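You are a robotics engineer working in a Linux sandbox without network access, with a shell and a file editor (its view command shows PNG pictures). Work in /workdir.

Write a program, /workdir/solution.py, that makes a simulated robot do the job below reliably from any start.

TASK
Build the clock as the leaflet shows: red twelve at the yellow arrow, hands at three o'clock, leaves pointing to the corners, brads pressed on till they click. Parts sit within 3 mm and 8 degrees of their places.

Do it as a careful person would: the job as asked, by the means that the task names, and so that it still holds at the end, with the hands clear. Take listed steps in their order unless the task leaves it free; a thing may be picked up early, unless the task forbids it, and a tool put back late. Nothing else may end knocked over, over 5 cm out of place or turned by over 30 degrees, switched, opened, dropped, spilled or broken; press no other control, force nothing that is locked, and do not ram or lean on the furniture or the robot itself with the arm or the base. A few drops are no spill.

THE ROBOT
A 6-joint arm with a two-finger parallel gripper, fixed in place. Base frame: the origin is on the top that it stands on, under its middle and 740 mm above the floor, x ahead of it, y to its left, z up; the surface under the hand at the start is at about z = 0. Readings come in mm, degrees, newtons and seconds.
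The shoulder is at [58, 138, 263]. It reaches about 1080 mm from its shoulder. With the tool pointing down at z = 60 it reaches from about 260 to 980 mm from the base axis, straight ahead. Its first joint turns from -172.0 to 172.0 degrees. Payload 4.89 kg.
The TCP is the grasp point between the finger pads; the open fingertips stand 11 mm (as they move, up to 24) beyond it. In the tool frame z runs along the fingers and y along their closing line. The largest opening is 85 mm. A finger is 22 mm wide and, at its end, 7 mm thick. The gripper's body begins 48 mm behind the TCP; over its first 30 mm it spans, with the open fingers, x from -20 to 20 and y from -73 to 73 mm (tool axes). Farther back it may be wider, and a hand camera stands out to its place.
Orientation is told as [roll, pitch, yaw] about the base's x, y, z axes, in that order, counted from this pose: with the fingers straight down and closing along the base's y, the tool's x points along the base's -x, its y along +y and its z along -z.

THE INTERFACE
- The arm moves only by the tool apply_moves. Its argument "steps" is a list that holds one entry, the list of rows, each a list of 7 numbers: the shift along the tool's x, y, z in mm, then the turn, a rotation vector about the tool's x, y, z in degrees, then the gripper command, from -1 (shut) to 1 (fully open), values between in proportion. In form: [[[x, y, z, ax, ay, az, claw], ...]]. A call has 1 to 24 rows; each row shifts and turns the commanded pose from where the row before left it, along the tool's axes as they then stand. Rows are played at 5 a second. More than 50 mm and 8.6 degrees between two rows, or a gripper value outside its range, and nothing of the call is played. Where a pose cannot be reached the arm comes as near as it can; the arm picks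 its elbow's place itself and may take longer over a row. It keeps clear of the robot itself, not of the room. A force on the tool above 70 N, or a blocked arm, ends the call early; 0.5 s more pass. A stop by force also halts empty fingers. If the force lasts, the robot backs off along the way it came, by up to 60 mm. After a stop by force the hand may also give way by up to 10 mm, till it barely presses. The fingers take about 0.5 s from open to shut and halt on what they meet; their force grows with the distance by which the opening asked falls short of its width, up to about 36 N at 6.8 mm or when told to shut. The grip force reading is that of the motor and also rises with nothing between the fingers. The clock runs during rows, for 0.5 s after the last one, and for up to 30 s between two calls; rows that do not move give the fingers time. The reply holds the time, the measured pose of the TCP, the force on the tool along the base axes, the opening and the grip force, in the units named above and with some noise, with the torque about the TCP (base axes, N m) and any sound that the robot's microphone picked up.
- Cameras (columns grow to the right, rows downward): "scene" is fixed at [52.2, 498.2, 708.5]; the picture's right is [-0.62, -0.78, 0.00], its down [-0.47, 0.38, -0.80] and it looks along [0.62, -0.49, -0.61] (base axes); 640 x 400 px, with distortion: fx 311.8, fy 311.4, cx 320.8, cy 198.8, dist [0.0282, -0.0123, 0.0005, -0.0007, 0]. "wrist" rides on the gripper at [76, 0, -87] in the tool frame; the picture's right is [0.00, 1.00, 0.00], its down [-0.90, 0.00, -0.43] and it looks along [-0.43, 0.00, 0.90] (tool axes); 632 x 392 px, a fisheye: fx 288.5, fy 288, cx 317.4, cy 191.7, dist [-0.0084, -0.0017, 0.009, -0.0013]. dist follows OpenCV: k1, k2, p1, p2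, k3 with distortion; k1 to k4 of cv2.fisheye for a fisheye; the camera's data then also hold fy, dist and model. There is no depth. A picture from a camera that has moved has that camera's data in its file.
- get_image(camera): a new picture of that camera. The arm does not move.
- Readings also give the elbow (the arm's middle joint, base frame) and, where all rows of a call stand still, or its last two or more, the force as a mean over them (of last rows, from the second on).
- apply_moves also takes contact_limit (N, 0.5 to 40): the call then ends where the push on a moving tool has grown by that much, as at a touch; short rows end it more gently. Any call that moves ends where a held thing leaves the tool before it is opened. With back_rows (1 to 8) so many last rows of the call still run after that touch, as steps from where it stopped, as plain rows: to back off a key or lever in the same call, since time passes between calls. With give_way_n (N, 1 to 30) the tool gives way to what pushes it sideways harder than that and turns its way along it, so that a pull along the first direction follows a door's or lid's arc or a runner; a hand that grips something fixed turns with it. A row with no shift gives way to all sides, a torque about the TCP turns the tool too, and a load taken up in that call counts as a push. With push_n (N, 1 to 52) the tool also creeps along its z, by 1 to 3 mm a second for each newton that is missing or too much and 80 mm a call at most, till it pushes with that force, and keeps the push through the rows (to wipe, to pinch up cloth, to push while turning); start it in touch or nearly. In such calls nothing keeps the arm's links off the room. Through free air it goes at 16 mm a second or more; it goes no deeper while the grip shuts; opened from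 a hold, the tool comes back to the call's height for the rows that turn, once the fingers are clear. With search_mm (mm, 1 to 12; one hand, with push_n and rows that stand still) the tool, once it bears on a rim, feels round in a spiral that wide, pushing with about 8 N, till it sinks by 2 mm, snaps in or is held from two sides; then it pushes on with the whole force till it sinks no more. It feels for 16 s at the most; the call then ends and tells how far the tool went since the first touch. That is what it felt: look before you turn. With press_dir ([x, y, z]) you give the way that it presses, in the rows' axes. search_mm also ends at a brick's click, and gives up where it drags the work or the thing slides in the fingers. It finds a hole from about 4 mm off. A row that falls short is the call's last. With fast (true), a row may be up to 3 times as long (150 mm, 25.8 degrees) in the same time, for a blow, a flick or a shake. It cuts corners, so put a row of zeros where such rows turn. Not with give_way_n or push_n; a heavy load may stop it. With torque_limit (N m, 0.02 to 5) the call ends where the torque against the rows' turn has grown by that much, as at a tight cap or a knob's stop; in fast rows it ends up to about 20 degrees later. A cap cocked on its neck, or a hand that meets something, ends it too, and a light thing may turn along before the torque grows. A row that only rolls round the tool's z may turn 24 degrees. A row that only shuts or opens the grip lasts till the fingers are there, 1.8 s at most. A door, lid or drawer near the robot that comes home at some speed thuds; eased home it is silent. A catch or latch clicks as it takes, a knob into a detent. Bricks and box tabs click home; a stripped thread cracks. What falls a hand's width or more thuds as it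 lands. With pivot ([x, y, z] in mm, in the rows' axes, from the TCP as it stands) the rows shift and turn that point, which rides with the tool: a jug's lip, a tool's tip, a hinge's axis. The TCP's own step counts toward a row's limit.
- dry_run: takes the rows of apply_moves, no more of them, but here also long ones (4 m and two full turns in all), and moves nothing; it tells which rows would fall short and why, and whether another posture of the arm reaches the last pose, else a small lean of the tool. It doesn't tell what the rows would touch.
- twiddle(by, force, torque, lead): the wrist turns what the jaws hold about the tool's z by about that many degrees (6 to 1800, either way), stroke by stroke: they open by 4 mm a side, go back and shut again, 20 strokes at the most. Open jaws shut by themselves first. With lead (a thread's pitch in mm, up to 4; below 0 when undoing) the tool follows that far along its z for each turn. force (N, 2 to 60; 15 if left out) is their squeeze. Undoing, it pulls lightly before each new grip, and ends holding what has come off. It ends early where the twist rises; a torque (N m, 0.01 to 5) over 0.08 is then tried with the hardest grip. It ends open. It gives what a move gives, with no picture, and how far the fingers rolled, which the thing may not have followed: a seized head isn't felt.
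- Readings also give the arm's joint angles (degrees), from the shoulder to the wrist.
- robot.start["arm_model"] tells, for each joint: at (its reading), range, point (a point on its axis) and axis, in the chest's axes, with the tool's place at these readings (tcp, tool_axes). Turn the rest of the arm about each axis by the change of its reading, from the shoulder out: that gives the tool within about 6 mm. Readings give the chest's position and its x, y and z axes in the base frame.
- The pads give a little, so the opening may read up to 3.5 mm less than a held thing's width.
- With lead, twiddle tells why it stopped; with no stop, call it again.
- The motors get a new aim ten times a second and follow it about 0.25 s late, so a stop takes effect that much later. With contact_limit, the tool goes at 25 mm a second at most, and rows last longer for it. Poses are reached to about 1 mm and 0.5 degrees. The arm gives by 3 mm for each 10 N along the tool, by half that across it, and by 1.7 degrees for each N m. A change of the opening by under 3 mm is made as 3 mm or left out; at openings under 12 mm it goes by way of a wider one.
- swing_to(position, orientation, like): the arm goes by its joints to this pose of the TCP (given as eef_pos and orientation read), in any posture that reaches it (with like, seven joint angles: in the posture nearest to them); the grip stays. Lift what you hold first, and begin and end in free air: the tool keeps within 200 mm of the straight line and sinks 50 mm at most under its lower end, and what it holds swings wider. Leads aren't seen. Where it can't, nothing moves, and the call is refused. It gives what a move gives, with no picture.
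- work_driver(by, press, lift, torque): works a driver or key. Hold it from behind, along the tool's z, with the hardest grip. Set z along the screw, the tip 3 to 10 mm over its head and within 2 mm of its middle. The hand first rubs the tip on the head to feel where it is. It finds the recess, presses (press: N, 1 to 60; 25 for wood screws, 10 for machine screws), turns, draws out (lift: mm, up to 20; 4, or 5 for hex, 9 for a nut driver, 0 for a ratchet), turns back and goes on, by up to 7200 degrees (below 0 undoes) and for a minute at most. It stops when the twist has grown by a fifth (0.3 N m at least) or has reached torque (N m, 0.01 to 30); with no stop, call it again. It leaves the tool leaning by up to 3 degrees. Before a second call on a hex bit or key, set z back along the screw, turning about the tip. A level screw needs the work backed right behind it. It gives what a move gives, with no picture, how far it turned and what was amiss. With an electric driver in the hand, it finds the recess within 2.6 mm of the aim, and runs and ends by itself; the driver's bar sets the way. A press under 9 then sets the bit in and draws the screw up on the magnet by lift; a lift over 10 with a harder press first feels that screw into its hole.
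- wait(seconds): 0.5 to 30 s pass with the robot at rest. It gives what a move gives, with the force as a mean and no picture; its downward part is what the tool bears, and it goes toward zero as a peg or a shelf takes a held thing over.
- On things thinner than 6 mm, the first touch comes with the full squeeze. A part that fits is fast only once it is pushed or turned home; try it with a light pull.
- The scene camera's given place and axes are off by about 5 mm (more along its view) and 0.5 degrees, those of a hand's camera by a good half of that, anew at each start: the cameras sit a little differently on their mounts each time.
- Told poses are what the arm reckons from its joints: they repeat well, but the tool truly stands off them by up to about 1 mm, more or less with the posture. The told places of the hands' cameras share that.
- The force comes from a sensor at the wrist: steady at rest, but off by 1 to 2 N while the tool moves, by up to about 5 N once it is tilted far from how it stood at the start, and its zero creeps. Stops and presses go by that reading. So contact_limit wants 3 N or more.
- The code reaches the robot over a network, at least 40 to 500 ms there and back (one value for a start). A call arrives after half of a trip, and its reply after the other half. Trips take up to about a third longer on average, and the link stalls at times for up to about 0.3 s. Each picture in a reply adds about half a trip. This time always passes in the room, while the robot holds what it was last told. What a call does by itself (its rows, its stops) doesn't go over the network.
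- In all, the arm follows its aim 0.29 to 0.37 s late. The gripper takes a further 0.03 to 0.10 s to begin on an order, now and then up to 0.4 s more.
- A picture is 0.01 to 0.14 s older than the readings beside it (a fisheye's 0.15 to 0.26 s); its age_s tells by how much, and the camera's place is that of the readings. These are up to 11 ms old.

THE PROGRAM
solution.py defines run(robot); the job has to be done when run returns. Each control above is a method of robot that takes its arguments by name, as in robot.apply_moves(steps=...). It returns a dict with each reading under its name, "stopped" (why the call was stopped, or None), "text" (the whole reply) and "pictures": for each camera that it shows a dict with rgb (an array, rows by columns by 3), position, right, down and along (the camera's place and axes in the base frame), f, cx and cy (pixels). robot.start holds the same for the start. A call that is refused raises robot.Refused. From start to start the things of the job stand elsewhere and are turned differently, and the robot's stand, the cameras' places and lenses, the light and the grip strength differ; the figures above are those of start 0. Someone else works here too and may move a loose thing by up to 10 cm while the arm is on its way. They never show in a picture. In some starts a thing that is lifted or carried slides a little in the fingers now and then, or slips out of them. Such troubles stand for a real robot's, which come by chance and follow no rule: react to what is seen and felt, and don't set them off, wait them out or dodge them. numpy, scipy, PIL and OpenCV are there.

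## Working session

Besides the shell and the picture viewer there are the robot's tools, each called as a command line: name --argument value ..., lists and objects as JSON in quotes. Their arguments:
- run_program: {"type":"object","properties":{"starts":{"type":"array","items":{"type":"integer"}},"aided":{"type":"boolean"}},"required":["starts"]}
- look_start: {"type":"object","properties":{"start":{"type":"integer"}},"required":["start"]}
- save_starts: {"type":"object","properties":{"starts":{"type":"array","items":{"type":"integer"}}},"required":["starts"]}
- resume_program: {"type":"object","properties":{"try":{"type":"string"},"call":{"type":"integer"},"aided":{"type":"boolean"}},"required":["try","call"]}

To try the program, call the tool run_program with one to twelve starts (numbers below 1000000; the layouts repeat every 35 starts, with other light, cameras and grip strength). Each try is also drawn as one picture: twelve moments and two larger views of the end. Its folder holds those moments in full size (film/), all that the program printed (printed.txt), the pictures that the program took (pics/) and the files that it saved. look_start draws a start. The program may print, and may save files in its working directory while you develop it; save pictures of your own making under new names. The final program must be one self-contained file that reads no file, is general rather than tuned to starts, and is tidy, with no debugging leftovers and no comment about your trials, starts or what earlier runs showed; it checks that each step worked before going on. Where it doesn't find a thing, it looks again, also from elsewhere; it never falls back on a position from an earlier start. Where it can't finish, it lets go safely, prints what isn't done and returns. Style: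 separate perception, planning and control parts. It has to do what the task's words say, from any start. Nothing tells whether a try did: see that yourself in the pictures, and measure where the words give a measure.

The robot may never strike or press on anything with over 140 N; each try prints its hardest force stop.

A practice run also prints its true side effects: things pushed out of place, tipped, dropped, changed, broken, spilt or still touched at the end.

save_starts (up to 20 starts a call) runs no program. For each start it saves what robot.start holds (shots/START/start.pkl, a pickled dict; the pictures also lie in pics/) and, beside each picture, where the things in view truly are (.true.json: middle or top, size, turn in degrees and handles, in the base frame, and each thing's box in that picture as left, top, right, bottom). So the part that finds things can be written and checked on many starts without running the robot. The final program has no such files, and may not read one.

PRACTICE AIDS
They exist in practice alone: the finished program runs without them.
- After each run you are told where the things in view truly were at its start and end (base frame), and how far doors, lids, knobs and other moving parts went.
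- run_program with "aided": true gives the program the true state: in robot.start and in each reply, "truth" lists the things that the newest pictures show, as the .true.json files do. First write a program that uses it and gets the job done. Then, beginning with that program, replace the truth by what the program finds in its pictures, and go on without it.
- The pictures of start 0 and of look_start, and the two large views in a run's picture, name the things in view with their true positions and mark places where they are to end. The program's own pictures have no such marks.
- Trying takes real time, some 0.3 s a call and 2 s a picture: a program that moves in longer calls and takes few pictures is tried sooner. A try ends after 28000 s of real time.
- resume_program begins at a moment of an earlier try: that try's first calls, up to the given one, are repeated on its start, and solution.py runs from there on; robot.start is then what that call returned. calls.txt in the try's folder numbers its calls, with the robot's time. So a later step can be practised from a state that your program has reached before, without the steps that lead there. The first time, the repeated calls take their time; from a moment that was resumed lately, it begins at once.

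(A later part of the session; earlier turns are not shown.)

```bash
cd /workdir && ls && wc -l src/* && cat src/m_scout.py
```

```text
build.sh
cal1.py
crop.py
data.py
dev_collect.py
dev_drop.py
dev_fan.py
dev_head.py
dev_hooks.py
dev_orbit.py
dev_run.py
dev_state.py
dev_state_io.py
dev_x.py
dev_y.py
e1.py
e2.py
e3.py
e4.py
e5.py
ed.py
eng.py
final.py
geo.py
lg.py
lib.py
lib_old.py
mini.py
miss.py
mk.py
nc.sh
pics
runs
shots
sl.py
solution.py
src
src_v24
src_v26
src_v27
src_v28
src_v29
src_v30
src_v31
src_v32
start0
synth.py
t.py
t1.py
t2.py
t3.py
t4.py
t5.py
t6.py
t_a.py
t_b.py
t_c.py
t_drop.py
t_fl.py
t_fl2.py
t_fl3.py
t_g.py
t_h.py
t_ly.py
t_ly2.py
t_ly3.py
t_ly4.py
t_mc.py
t_o.py
t_pl.py
t_pl2.py
t_plan.py
t_r.py
t_ring.py
t_s.py
t_survey.py
tl.py
v
   230 src/a_geometry.py
    43 src/b_hand.py
   229 src/c_parts.py
   410 src/d_sight.py
   475 src/e_scene.py
    71 src/g_kinematics.py
   224 src/h_space.py
   312 src/i_grasps.py
   129 src/k_arm.py
   163 src/m_scout.py
   401 src/n_builder.py
    11 src/z_run.py
  2698 total
# ======================================================================================
# Looking about: taking the hand camera where the scene needs it.
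# ======================================================================================

class Trouble(Exception):
    """A step has not worked."""


class Scout:
    """Moves the hand about and keeps the scene up to date."""

    # Spots on and round the mat that are looked at, in a first and in a second round.
    SURVEYS = ([(x, -100) for x in (300, 120, -120, -330)]
               + [(x, 40) for x in (-420, -270, -120, 120, 270, 420)]
               + [(x, 185) for x in (420, 290, 150, 0, -150, -290, -420)],
               [(x, -200) for x in (-480, -320, -160, 0, 160, 320, 480)]
               + [(x, -30) for x in (490, 350, 200, 0, -200, -350, -490)]
               + [(x, 120) for x in (-490, -350, -210, -70, 70, 210, 350, 490)]
               + [(x, 260) for x in (430, 280, -280, -430)])

    def __init__(self, arm, planner, scene):
        self.arm, self.planner, self.scene = arm, planner, scene
        self.upright = []    # the parts that the first survey has measured well enough

    def picture(self):
        return self.arm.picture(self.scene.camera)

    def travel(self, goal, space, gap=12, load=np.zeros((0, 3))):
        """Takes the tool to the goal by a free way; False if there is none or it is cut short."""
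        ways = self.planner.routes(self.arm.tool, goal, space, self.arm.opening, gap, load)
        way = first(filter(self.arm.can_follow, itertools.islice(ways, 12)))
        return way is not None and self.arm.move(way)

    def set_opening(self, opening, space):
        """Opens or shuts the empty jaws, first rising clear of what they would sweep over."""
        low, high = sorted([opening, self.arm.opening])
        if high - low > 2:
            swept = np.vstack([pad_points(low, (high - low) / 2), hand_points(high)])
            lack = 6 - space.clearance(self.arm.tool[None], swept, 3)[0]
            if 0 < lack < 100:
                self.arm.lift(lack + 1)
            self.arm.set_opening(opening)

    def look_at(self, target, reach, space, gap=14, wish=None, unlike=()):
        """A list with a picture of the target from about that far, or an empty one."""
        self.set_opening(WIDEST, space)
        places = self.planner.viewpoint(target, reach, space, self.arm.opening, gap, self.arm.tool,
                                        wish, unlike)
        for place in itertools.islice(places, 6):
            if self.travel(place, space, gap):
                return [self.picture()]
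        return []

    def look_round(self, target, reach, gap=14):
        """Pictures of the target from two sides."""
        space = map_of(self.scene)
        views = self.look_at(target, reach, space, gap)
        return views + self.look_at(target, reach, space, gap, None, [target - v.eye for v in views])

    def look_all_round(self, target, reach):
        """Pictures of the target from four sides."""
        space = map_of(self.scene)
        return [view for side in (X, Y, -X, -Y)
                for view in self.look_at(target, reach, space, wish=0.8 * side - Z)]

    def overview(self):
        """Pictures of the whole table from high up."""
        self.arm.move([shifted(self.arm.tool, (335 - self.arm.tool[2, 3]) * Z)])
        base, space, views = self.planner.kinematics.points[0] * (1, 1, 0), map_of(self.scene), []
        for bearing in (30, -10, -50):
            if self.travel(tool_pose(base + turn(Z, bearing) @ X * 420 + 335 * Z, bearing), space):
                views.append(self.picture())
        return views

    def find_workplace(self):
        """Finds the plaque and the mat, calibrates the camera on the plaque, and finds the parts."""
        scene, views = self.scene, self.overview()
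        if not (scene.find_plaque(views) and scene.find_mat(views)):
            raise Trouble("the plaque and the mat are not to be seen")
        space, middle, close = map_of(scene), scene.plaque[:3, 3], []
        for yaw, back, tilt in ((-120, 87, 0), (-90, 122, 25), (-40, 122, 0), (0, 122, 30),
                                (40, 87, 0), (90, 122, 25), (120, 87, 0)):
            yaw += heading(middle)
            direction = turn(Z, yaw) @ turn(Y, -tilt) @ -Z
            if self.travel(tool_pose(middle - back * direction, yaw, direction), space, 25):
                close.append(self.picture())
        if not scene.calibrate(close):
            raise Trouble("the camera could not be calibrated on the plaque")
        views = self.survey(self.SURVEYS[0])
        scene.find_racks(views + close)
        self.gather(views)
        self.upright = [part for part in scene.parts if part.tilt < 0.1 and part.kind is not SPRIG]

    def survey(self, spots):
        space, mat = map_of(self.scene), self.scene.mat
        return [view for spot in spots for view in self.look_at(
            apply(mat, (*spot, 2)), 235, space, 30, -Z + 0.15 * mat[:3, 1])]

    def gather(self, views):
        """Finds the missing parts in the pictures, and takes a closer look at doubtful ones."""
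        scene = self.scene
        for part in scene.find_parts(scene.missing(), views):
            if part.kind in scene.missing() and not claimed(part.middle, scene.parts):
                scene.parts.append(part)
                self.inspect(part)

    def inspect(self, part, reach=8):
        """Measures a part afresh from close by; if it isn't there, it is struck off the scene.

        Which way up a brad lies shows only from all sides."""
        look = self.look_all_round if part.kind is BRAD else self.look_round
        views = look(part.middle, 135 + part.kind.radius / 2)
        seen = self.scene.refit(part, views, reach)
        found = seen is not None and seen.quality > LIKELY
        if found:
            part.doubted &= distance(part.pose, seen.pose) < 4
            part.pose, part.quality, part.close_views = seen.pose, seen.quality, views
        else:
            self.scene.parts.remove(part)
        return found

    def review(self, part):
        """Finds a part again that may have rolled or been pushed a little way."""
        if not self.inspect(part, 18):
            self.search_near(part.middle)

    def find_plaque_again(self):
        self.scene.find_plaque(self.overview())

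    def search_near(self, point):
        """Looks for missing parts round a point."""
        self.gather(self.look_round(np.array([*point[:2], MAT_TOP]), 230, 35))

    def look_into(self, seat):
        """Looks whether a missing part has dropped into its seat."""
        part = Part(seat.kind, self.scene.plaque @ seat.pose, 0)
        views = self.look_round(part.middle, 135 + part.kind.radius / 2)
        part = self.scene.on_seat(part, seat, views)
        if part.quality > SURE:
            part.close_views = views
            self.scene.parts.append(part)

    def find(self, seat):
        """A loose part for the seat, measured well enough to plan a grasp, or None.

        One that is in the seat's way comes first, and one that has given trouble last."""
        scene, kind, surveys = self.scene, seat.kind, list(self.SURVEYS)
        place = (scene.plaque @ seat.pose)[:3, 3]
        while True:
            loose = [part for part in scene.parts if part.kind is kind and part.seat is None]
            if loose:
                part = min(loose, key=lambda part: (
                    not part.covers(place, 20), part.troubles // 2,
                    -scene.floor_at(part.middle)[0], part.tilt))
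                if part.close_views or part in self.upright or self.inspect(part):
                    return part
                self.search_near(part.middle)
            elif surveys:
                self.gather(self.survey(surveys.pop(0)))
                if surveys and all(part.kind is not kind or part.seat for part in scene.parts):
                    self.look_into(seat)
            else:
                return None
```

```bash
cd /workdir && cat src/e_scene.py
```

```text
SURE, LIKELY, FAINT = 0.85, 0.6, 0.3    # the quality of a fit


class Part:
    """A part that has been found; seat is the place on the plaque that it has taken, if any."""

    def __init__(self, kind, placed, quality):
        self.kind, self.pose, self.quality, self.seat = kind, placed, quality, None
        self.close_views, self.failed, self.troubles, self.doubted = [], [], 0, False

    @property
    def middle(self):
        return apply(self.pose, self.kind.middle)

    @property
    def tilt(self):
        return angle(self.pose[:3, 2], Z)

    @property
    def solid(self):
        return apply(self.pose, self.kind.solid)

    def covers(self, point, margin):
        """Whether the part's outline from above, widened by the margin, holds the point."""
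        outline = cv2.convexHull(apply(self.pose, self.kind.corners)[:, :2].astype(np.float32))
        inside = cv2.pointPolygonTest(outline, tuple(map(float, point[:2])), True)
        return inside > -margin and (self.kind is not RING or inside < 18.5 + margin)


class Scene:
    """Where everything stands, as far as the pictures have shown."""

    BORDER = np.array([125, 125])

    def __init__(self):
        self.camera = Camera()
        self.plaque = self.mat = self.leaflet = None
        self.racks, self.parts = [], []

    def furniture(self):
        """Triangles of all that is neither a part nor flat."""
        pieces = [stand_triangles()]
        if self.plaque is not None:
            pieces += [apply(self.plaque, piece) for piece in PLAQUE_SOLID]
        if self.leaflet is not None:
            pieces.append(apply(self.leaflet, LEAFLET.triangles))
        pieces += [apply(T, rack_solid(half)) for T, half in zip(self.racks, RACK_HALVES)]
        return np.concatenate(pieces)

    def screens(self, point, but=None, within=75):
        """Triangles of what may hide things near the point."""
        return [self.furniture()] + [
            part.solid for part in self.parts if part is not but
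            and np.linalg.norm(part.middle - point) < within + part.kind.radius]

    def floor_at(self, points):
        """The height of the table, mat, rack, plaque or dial under each point."""
        points = np.atleast_2d(points)
        floor = np.zeros(len(points))
        for T, half in [(self.mat, MAT_HALF), *zip(self.racks, RACK_HALVES), (self.plaque, PLAQUE_HALF)]:
            floor[(np.abs(apply(invert(T), points)[:, :2]) < half).all(axis=1)] = T[2, 3]
        dial = RING.radius if any(part.seat is SEATS[0] for part in self.parts) else BOSS_RADIUS
        return floor + DIAL_HEIGHT * (np.linalg.norm(points[:, :2] - self.plaque[:2, 3], axis=1) < dial)

    def floors_round(self, point, reach):
        floors = self.floor_at(point + box_points((-reach, -reach, 0), (reach, reach, 0), reach / 3))
        return floors.min(), floors.max()

    def heap_round(self, point, reach, but=None):
        """The height of the highest part within reach of the point, on which another may lie."""
        return max((part.solid[..., 2].max() for part in self.parts
                    if part is not but and part.covers(point, reach)), default=0)

    def on_workplace(self, points):
        return (np.abs(apply(invert(self.mat), points)[:, :2]) < MAT_HALF + self.BORDER).all(axis=1)

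    def in_leaflet(self, point):
        """Whether the point lies in or just behind the leaflet's sheet, where no part can be."""
        across, up, ahead = apply(invert(self.leaflet), point - 6 * Z) @ turn(X, 90 - LEAFLET_LEAN)
        return abs(across) < LEAFLET_HALF[0] - 5 and up > -5 and -14 < ahead < 2

    def missing(self):
        """How many parts of each kind are still to be found."""
        counts = {kind: sum(seat.kind is kind for seat in SEATS)
                  - sum(part.kind is kind for part in self.parts) for kind in KINDS}
        return {kind: count for kind, count in counts.items() if count > 0}

    def move_plaque(self, placed):
        for part in self.parts:
            if part.seat is not None:
                part.pose = placed @ invert(self.plaque) @ part.pose
        self.plaque = placed

    # ---- the workplace ---------------------------------------------------------------

    def find_plaque(self, views):
        """Looks for the plaque all over the table."""
        known = self.plaque is not None
        plan = Plan((450, 0), 600, 2.5, self.plaque[2, 3] if known else MAT_TOP + PLAQUE_THICKNESS)
        guesses = plan.best_places(plan.mosaic(views, [], 1.5), PLAQUE, range(0, 360, 4), 4)
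        fits = [settle(PLAQUE, views, guess @ pose(rotation=turn(Z, half_turn)),
                       [9, 9, 0 if known else 5, 0, 0, 3], (8, 5, 3, 2))
                for guess in guesses for half_turn in (0, 180)]
        fits = [(T, score) for T, score in fits if score > 0.35 and arrow_shows(views, T)]
        if fits:
            self.move_plaque(max(fits, key=lambda fit: fit[1])[0])
        return bool(fits)

    def find_mat(self, views):
        """Takes the mat's colour from round the plaque, then finds the mat and the leaflet."""
        margin = box_points((-170, -130, -PLAQUE_THICKNESS), (170, 130, -PLAQUE_THICKNESS), 8)
        margin = apply(self.plaque, margin[(np.abs(margin[:, :2]) > (150, 115)).any(axis=1)])
        chroma = np.concatenate([sampled(view.layer("chroma"), view.project(margin)[None])[0][
            view.shows(margin), :2] for view in views])
        crowd = (np.linalg.norm(chroma[:, None] - chroma[::4], axis=2) < 0.03).sum(axis=0)
        near = np.linalg.norm(chroma - chroma[::4][crowd.argmax()], axis=1) < 0.04
        self.camera.mat_chroma = np.median(chroma[near], axis=0)
        plan = Plan(self.plaque[:2, 3], 620, 4, MAT_TOP)
        guess = plan.best_places(plan.mosaic(views, ["mat"], 1.5), MAT, range(0, 180, 2), 1)[0]
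        if guess[:3, 1] @ guess[:3, 3] < 0:
            guess = guess @ pose(rotation=turn(Z, 180))
        self.mat, score = settle(MAT, views, guess, [9, 9, 0, 0, 0, 3], (10, 6, 4, 2), ["mat"],
                                 [self.furniture()])
        fits = [settle(LEAFLET, views, self.mat @ pose((x, MAT_HALF[1] + 10, -MAT_TOP)),
                       [15, 15, 0, 0, 0, 2], (15, 10, 6, 3), ["white"], [self.furniture()])
                for x in range(-200, 201, 40)]
        self.leaflet, leaflet_score = max(fits, key=lambda fit: fit[1])
        return score > 0.2 and leaflet_score > 0.2

    def calibrate(self, views):
        """Fits the plaque's pose and the camera's seat on the hand together."""
        def place(values, view):
            return invert(view.told @ nudged(np.eye(4), values[6:])) @ nudged(self.plaque, values)

        values, score = align(PLAQUE, views, place, [8, 8, 8, 0.05, 0.05, 2, 4, 4, 4, 0.5, 0.5, 0.5],
                              (7, 5, 4, 2.5, 1.5, 1, 0.5, 0.3, 0.3))
        self.camera.seat, self.plaque = nudged(np.eye(4), values[6:]), nudged(self.plaque, values)
        return score > 0.4

    def find_racks(self, views):
        """Refines the mat and the leaflet in closer pictures, and finds the racks on the mat."""
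        self.racks, screens = [], [self.furniture()]
        self.mat = settle(MAT, views, self.mat, [9, 9, 0, 0, 0, 1], (6, 4, 2, 1, 0.5), ["mat"],
                          screens)[0]
        self.leaflet = settle(LEAFLET, views, self.leaflet, [8, 8, 0, 0, 0, 1], (6, 4, 2, 1),
                              ["white"], [stand_triangles()])[0]
        plan = Plan(self.mat[:2, 3], 460, 2, MAT_TOP + RACK_HEIGHT)
        fields = plan.mosaic(views, ["wood"], 1.5) * np.float32((0.3, 0.3, 1, 1))
        taken = [(self.plaque, PLAQUE_HALF)]
        fields *= (np.abs(apply(invert(self.mat), plan.points)[..., :2]) < MAT_HALF).all(axis=2)[..., None]
        for shape, half in zip(RACKS, RACK_HALVES):
            for T, size in taken:
                fields[(np.abs(apply(invert(T), plan.points)[..., :2]) < np.add(size, 10)).all(axis=2)] = 0
            guess = plan.best_places(fields, shape, range(0, 180, 3), 1)[0]
            self.racks.append(settle(shape, views, guess, [9, 9, 0, 0, 0, 3], (4, 2, 1, 0.5),
                                     ["wood"], screens)[0])
            taken.append((self.racks[-1], half))

    # ---- the parts -------------------------------------------------------------------

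    def hints(self, kinds, views):
        """For each kind, places where the pictures suggest such a part, the most striking first."""
        found, templates, furniture = {kind: [] for kind in kinds}, {}, self.furniture()
        colours = sorted({kind.colours[0] for kind in kinds})
        for view in views:
            reach = min(view.eye[2] - 14, 300)
            plan = Plan(view.eye + reach * view.pose[:3, :3] @ unit((0, -0.25, 1)), reach, 1.25, 14)
            fields = plan.fields(view, colours, 1.3)
            for kind in kinds:
                if kind not in templates:
                    templates[kind] = hint_template(plan, kind)
                own = 2 + 2 * colours.index(kind.colours[0])
                scores, points = plan.peaks(
                    plan.match(fields[..., [0, 1, own, own + 1]], templates[kind]), 10, 0.04)
                if len(points):
                    points = self.landing(view.eye, points)
                    good = (self.on_workplace(points) & (angle(points - view.eye, -Z) < 50)
                            & ~hidden_behind(furniture, view.eye, points + 3 * Z))
                    if not kind.has_stem:
                        scores = np.where(points[:, 2] > MAT_TOP + 12, 0.5, 1) * scores
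                    found[kind] += zip(scores[good], points[good])
        places = {kind: [] for kind in kinds}
        for kind in kinds:
            for _, point in sorted(found[kind], key=lambda peak: -peak[0]):
                if all(np.linalg.norm(point - other) > 12 for other in places[kind]):
                    places[kind].append(point)
        return places

    def landing(self, eye, points):
        """Where the lines of sight through the points first come a part's height above a floor."""
        result = points.copy()
        for floor in (0, MAT_TOP, MAT_TOP + RACK_HEIGHT, *np.add(self.plaque[2, 3], (0, DIAL_HEIGHT))):
            there = eye + (points - eye) * ((floor + 9 - eye[2]) / (points[:, 2:] - eye[2]))
            landed = self.floor_at(there) > floor - 1
            result[landed] = there[landed]
        return result

    def fit(self, kind, views, centre, reach, known=None):
        """The part that best explains the pictures within reach of the centre, or None.

        known is the part that is being looked at anew, from close by."""
        screens, all_round = self.screens(centre, known), kind is BRAD and known is not None
        views = [view for view in views if view.shows(centre)[0]
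                 and not hidden_behind(screens[0], view.eye, centre[None] + 4 * Z)[0]]
        if not views:
            return None
        views = sorted(views, key=lambda view: np.linalg.norm(view.eye - centre))[:3 + all_round]
        low, high = self.floors_round(centre, kind.radius + reach / 2)
        floors = (min(low, high - STEM) if high > MAT_TOP + 1 and kind.has_stem else low,
                  max(high, self.heap_round(centre, kind.radius / 2, known)))
        rotations = all_rotations(kind)
        tilts = angle(rotations[:, :, 2], Z)
        guesses = [guess for group, count in ((tilts < 1, 2), (tilts > 179, 1), (tilts < 181, 4))
                   for guess in search(BRAD_BY_COLOUR if all_round else kind, views, centre, reach,
                                       rotations[group], floors, count * (1 + 2 * all_round))]
        if all_round:
            guesses = [max((brad_near(views, guess, screens) for guess in guesses),
                           key=lambda brad: brad.quality).pose]
        parts = [self.judge(kind, views, guess, screens) for guess in guesses]
        return max((part for part in parts if not self.in_leaflet(part.middle)),
                   key=lambda part: part.quality, default=None)

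    def refit(self, part, views, reach):
        """A known part as the pictures show it now, or None; if in doubt, it is sought more widely."""
        kind, others = part.kind, [other for other in self.parts if other is not part]
        fits = [self.fit(kind, views, part.middle, reach, part)]
        if fits[0] is None or fits[0].quality < SURE:
            near = [hint for hint in self.hints([kind], views)[kind]
                    if np.linalg.norm(hint - part.middle) < 80 and not claimed(hint, others)]
            fits += [self.fit(kind, views, hint, 11, part) for hint in near[:4]]
        return first(best_apart(filter(None, fits), others))

    def judge(self, kind, views, guess, screens):
        """The part near the guess: level if that fits as well, and rated by pictures and footing."""
        if kind is BRAD and angle(guess[:3, 2], Z) > 45:
            return brad_near(views, guess, screens)
        placed, score = refine(kind, views, guess, [3, 3, 3, 12, 12, 12], 2.5, screens)
        middle, up = apply(placed, kind.middle), -Z if kind.is_round and guess[2, 2] < 0 else Z
        if angle(placed[:3, 2], up) < 14 or angle(guess[:3, 2], up) < 1:
            level = pose(middle, turn_onto(placed[:3, 2], up) @ placed[:3, :3]) @ pose(-kind.middle)
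            level, level_score = refine(kind, views, level, [2, 2, 2, 0, 0, 0 if kind.is_round else 8],
                                        1.6, screens)
            low, high = self.floors_round(middle, 0.7 * kind.radius)
            if level_score > score * (0.8 if low == high or kind.has_stem else 0.96):
                placed, score = level, level_score + 0.06
        doubt = np.clip(0.03 * (abs(self.gap_under(kind, placed)) - 3), 0, 0.25)
        # Wood on the wooden table shows by its edges alone.
        colour = 2.5 * score - 1.2 if kind is BOBBIN else overlap(kind, views, placed)
        placed, marked = ring_as_printed(views, placed) if kind is RING else (placed, True)
        return Part(kind, placed, min(score + colour - doubt, np.inf if marked else LIKELY - 0.1))

    def gap_under(self, kind, placed):
        """How far a part in this pose hovers above the floor; a stem may stand in a hole."""
        corners = apply(placed, kind.corners)
        floors = self.floor_at(corners)
        in_hole = (kind.corners[:, 2] < -1) & (floors > MAT_TOP + 1)
        return np.min((corners[:, 2] - floors)[~in_hole])

    def measure(self, part, view):
        """Refines a loose part's pose from a close picture; False if it doesn't lie as was thought."""
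        screens, kind = self.screens(part.middle, part), part.kind
        seen = self.judge(kind, [view], part.pose, screens)
        if seen.quality > LIKELY and part.close_views:
            seen = self.judge(kind, part.close_views + [view], part.pose, screens)
        note("measure", seen.quality, seen.middle - part.middle, misturn(kind, seen.pose, part.pose))
        if seen.quality < LIKELY or np.linalg.norm(turn_between(seen.pose, part.pose)) > 6:
            return False
        if seen.tilt < 0.1:
            gap = self.gap_under(kind, part.pose)
            guess = pose(part.pose[:3, 3] - gap * Z * (abs(gap) < 2), seen.pose[:3, :3])
            seen.pose = refine(kind, [view], guess, [2, 2, 0, 0, 0, 0 if kind.is_round else 6],
                               2.5, screens)[0]
        else:
            gap, sight = self.gap_under(kind, seen.pose), seen.middle - view.eye
            way = sight / sight[2] if angle(sight, -Z) < 55 else Z
            note("gap", gap)
            seen.pose = shifted(seen.pose, -gap * (0 < gap < 3) * way)
        part.pose = seen.pose
        return True

    def in_hand(self, kind, view, grasp, width, wary):
        """The grasp as the picture shows it, or None if the part is not where the jaws took it.

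        A sprig rolls and narrows in the jaws, any part may have slid down in them, and a stem
        that shows is found by its own outline."""
        tool, taken = view.tool, view.tool @ invert(grasp)
        frame = pose(apply(tool, (fingertip(width) - 5) * Z), turn(Z, heading(tool[:3, 1]) - 90))
        aside, spin = 1 if kind.is_soft else 0.1, 0 if kind.is_round else 6
        ahead, up = (1, 0) if angle(frame[:3, 3] - view.eye, -Z) < 60 else (0, 1.5)

        def squash(placed):
            extent = min(width, np.ptp(apply(placed, kind.shape.vertices) @ tool[:3, 1]))
            narrowed = min(1, view.opening / extent) if kind.is_soft else 1
            return tool @ np.diag([1, narrowed, 1, 1]) @ invert(tool)

        def best(guesses, freedom):
            return max((refine(kind, [view], guess, freedom, 1.6, (), frame, squash(guess))
                        for guess in guesses), key=lambda fit: fit[1])

        rolls = turns_about(3.5 * Y, np.sign(grasp[0, 1] * grasp[1, 1]) * np.arange(0, 28, 9))
        rolls = rolls if kind.is_soft else spins([0] if kind.is_round else range(-15, 16, 5))
        placed, score = best(taken @ rolls,
                             [ahead * (0.2 if kind in CLOCK_HANDS else 1), aside, up, 0, 0, spin])
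        turned = pose(taken[:3, 3], placed[:3, :3])
        slid, slid_score = best([shifted(turned, -drop * Z) for drop in (0, 3, 6)],
                                [0.3 * ahead, aside, 2, 0, 4, spin])
        note("in hand", score, slid_score, (placed - taken)[:3, 3] @ frame[:3, :3], turn_between(taken, placed)[2], (slid - taken)[:3, 3] @ frame[:3, :3], turn_between(taken, slid) @ (frame[:3, :3].T @ taken[:3, :3]).T)
        if slid_score > (1.15 if wary else 1.5) * score + 0.02:
            placed, score = slid, slid_score
        if kind.has_stem and not stem_hidden(kind, grasp[None])[0]:
            end, drawn = apply(placed, -STEM * Z), squash(placed)
            seen, match = stem_end(view, drawn @ placed)
            ray = apply(np.linalg.inv(drawn), seen) - view.eye
            weighted = ray * (1, 1, 8 if ahead else 1)
            seen = view.eye + ray * (weighted @ (end - view.eye)) / (weighted @ ray)
            note("stem", match, (seen - end) @ frame[:3, :3])
            placed = shifted(placed, (seen - end) * (match > 0.88))
        if kind is RING:
            placed = turned_to_twelve([view], placed)[0]
        return invert(placed) @ tool if score > 0.15 else None

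    def on_seat(self, part, seat, views):
        """The part as it sits on the axis of a seat, at whatever height and however turned."""
        kind, home = part.kind, self.plaque @ seat.pose
        screens = self.screens(home[:3, 3], part)

        def fitted(rotation):
            guesses = [pose(home[:3, 3] + height * Z, rotation)
                       for height in np.arange(0, seat.entry + 3, 3)]
            fits = [refine(kind, views, guess, [0.4, 0.4, 2, 0, 0, 0 if kind.is_round else 8], 1.6,
                           screens, pose(guess[:3, 3])) for guess in guesses]
            return [Part(kind, placed, score + overlap(kind, views, placed)) for placed, score in fits]

        fits = fitted(turn_onto(part.pose[:3, 2], Z) @ part.pose[:3, :3])
        if not kind.is_round and len(views) > 1 and max(fit.quality for fit in fits) < SURE:
            foot = home[2, 3] + kind.corners[:, 2].min()
            for guess in search(kind, views, home[:3, 3], 10, spins(range(0, 360, 6))[:, :3, :3],
                                (foot, foot), 2):
                fits += fitted(guess[:3, :3])
        seen = max(fits, key=lambda fit: fit.quality)
        if kind is RING:
            placed, score = refine(kind, views, seen.pose, [2, 2, 2, 3, 3, 0], 4, screens)
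            seen = Part(kind, turned_to_twelve(views, placed)[0], score + overlap(kind, views, placed))
        note("on seat", seen.quality, (seen.pose - home)[:3, 3], turn_between(home, seen.pose))
        return seen

    def is_home(self, part, seat):
        """Whether the part is all the way down in the seat, however it is turned there."""
        off = (part.pose - self.plaque @ seat.pose)[:3, 3]
        if part.kind is BOBBIN and part.tilt > 90:
            off += 2 * apply(pose(rotation=part.pose[:3, :3]), BOBBIN.middle)
        tilt = min(part.tilt, 180 - part.tilt) if part.kind is BOBBIN else part.tilt
        aside, above = (3.6, 1.6) if part.kind is RING else (2.2, 2.4)
        return np.linalg.norm(off[:2]) < aside and -3 < off[2] < above and tilt < 4

    def askew(self, part, seat):
        """By how much a part in a seat is turned from the way that it has to point."""
        return 0.0 if seat.any_turn else turn_between(self.plaque @ seat.pose, part.pose)[2]

    def sits(self, part, seat):
        return self.is_home(part, seat) and abs(self.askew(part, seat)) < 6.5

    def follow_plaque(self, views, screens=()):
        """Brings the plaque's pose up to date; False if it isn't about where it was.

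        A jump has to fit clearly better than a small shift; a faint shift is taken over in part."""
        screens = [*screens, *(part.solid for part in self.parts if part.seat is not None)]
        shift = settle(PLAQUE, views, self.plaque, [1, 1, 0, 0, 0, 0.5], (1, 0.5, 0.3), (), screens)
        jump = settle(PLAQUE, views, self.plaque, [3, 3, 0, 0, 0, 1], (4, 2.5, 1.5, 1, 0.5, 0.3),
                      (), screens)
        jumped = jump[1] > max(shift[1] + 0.06, 0.35)
        placed, score = jump if jumped else shift
        note("plaque", score, (placed - self.plaque)[:3, 3], "JUMP" * jumped)
        if score > 0.25:
            trust = 1 if jumped else np.clip((score - 0.35) / 0.3, 0.2, 1)
            self.move_plaque(blend(self.plaque, placed, trust))
        return score > 0.25

    def find_parts(self, wanted, views):
        """Adds at most so many parts of each kind to the known ones; gives the doubtful fits."""
        doubtful = []
        for kind, hints in self.hints(list(wanted), views).items():
            fits, tries = [], wanted[kind] + (16 if kind in (BOBBIN, BRAD) or len(wanted) < 4 else 5)
            for hint in hints:
                sure = best_apart([fit for fit in fits if fit.quality > SURE], self.parts)
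                if not tries or len(sure) >= wanted[kind]:
                    break
                if not claimed(hint, self.parts + sure):
                    tries -= 1
                    fits += filter(None, [self.fit(kind, views, hint, 11)])
            fits = best_apart(fits, self.parts)
            self.parts += [fit for fit in fits[:wanted[kind]] if fit.quality > SURE]
            doubtful += [fit for fit in fits[:wanted[kind] + 2] if FAINT < fit.quality <= SURE]
        return sorted(doubtful, key=lambda fit: -fit.quality)


def claimed(point, parts):
    """Whether the point lies in or under one of the parts."""
    return any(part.covers(point, 1) and point[2] - part.middle[2] < (8 if part.seat is SEATS[0] else 14)
               for part in parts)


def best_apart(fits, known):
    """The fits, best first, without those that lie in a better one or in a known part."""
    chosen = []
    for fit in sorted(fits, key=lambda fit: -fit.quality):
        if not claimed(fit.middle, known + chosen):
            chosen.append(fit)
    return chosen


def hint_template(plan, kind):
    """A part from above, turned every way; only parts of dull colours are sought by their edges."""
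    shape = kind.shape if kind.spot is None else Shape([rod(kind.spot, 0, 1)])
    template = plan.template(shape, range(0, 360, 10), kind.middle * (kind.spot is None))
    template[..., :2] *= 1.0 if kind in (BOBBIN, BRAD) else 0.15
    return template


def arrow_shows(views, plaque):
    """Whether there is something yellow where the plaque in this pose has its arrow."""
    arrow = apply(plaque, [ARROW])
    return any(sampled(view.layer("chroma"), view.project(arrow)[None])[0, 0, 1] > 0.5
               for view in views if view.shows(arrow)[0])


def brad_near(views, guess, screens):
    """The brad near the guess, rated alike whichever way up it lies."""
    placed, score = refine(BRAD_BY_EDGES, views, guess, [2, 2, 2, 10, 10, 12], 2.5, screens)
    return Part(BRAD, placed, 2 * score + overlap(BRAD_BY_COLOUR, views, placed))


def dial_band(views, ring):
    """For each view, the chroma at every degree of the ring's face, and which degrees show."""
    around = spins(range(360))[:, :3, 0]
    band = apply(ring, np.arange(46, 60, 0.5)[:, None, None] * around + 8 * Z)
    for view in views:
        pixels = view.project(band)
        shown = sampled(view.layer("open"), pixels).min(axis=0) > 0.9
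        if shown.any() and angle(ring[:3, 2], view.eye - ring[:3, 3]) < 80:
            yield sampled(view.layer("chroma"), pixels), shown


def turned_to_twelve(views, ring):
    """The ring's pose with its y toward the red twelve if that shows, and whether it does."""
    redness, looks = np.zeros(360), np.full(360, 1e-3)
    for chroma, shown in dial_band(views, ring):
        red = chroma[..., 0].mean(axis=0)
        redness += shown * (red - np.median(red[shown]))
        looks += shown
    redness = ndimage.gaussian_filter1d(redness / looks, 4, mode="wrap")
    twelve = redness.argmax()
    if redness[twelve] < 0.1 or np.take(looks, range(twelve - 10, twelve + 11), mode="wrap").min() < 1:
        return ring, False
    return ring @ pose(rotation=turn(Z, twelve - 90)), True


def face_is_blank(views, ring):
    """Whether most of the ring's face shows, and no numerals on it."""
    for chroma, shown in dial_band(views, ring):
        light = chroma[8:-8, :, 2].mean(axis=0)
        print_depth = ndimage.grey_closing(light, 15, mode="wrap") - light
        if shown.mean() > 0.6 and print_depth[shown].mean() < 0.025:
            return True
    return False


def ring_as_printed(views, ring):
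    """The ring's pose as the print on its face tells it, and whether it does."""
    over = pose(2 * RING.middle, turn(X, 180))
    for placed in (ring, ring @ over):
        turned, marked = turned_to_twelve(views, placed)
        if marked or face_is_blank(views, placed):
            return (turned if marked else placed @ over), True
    return ring, False
```

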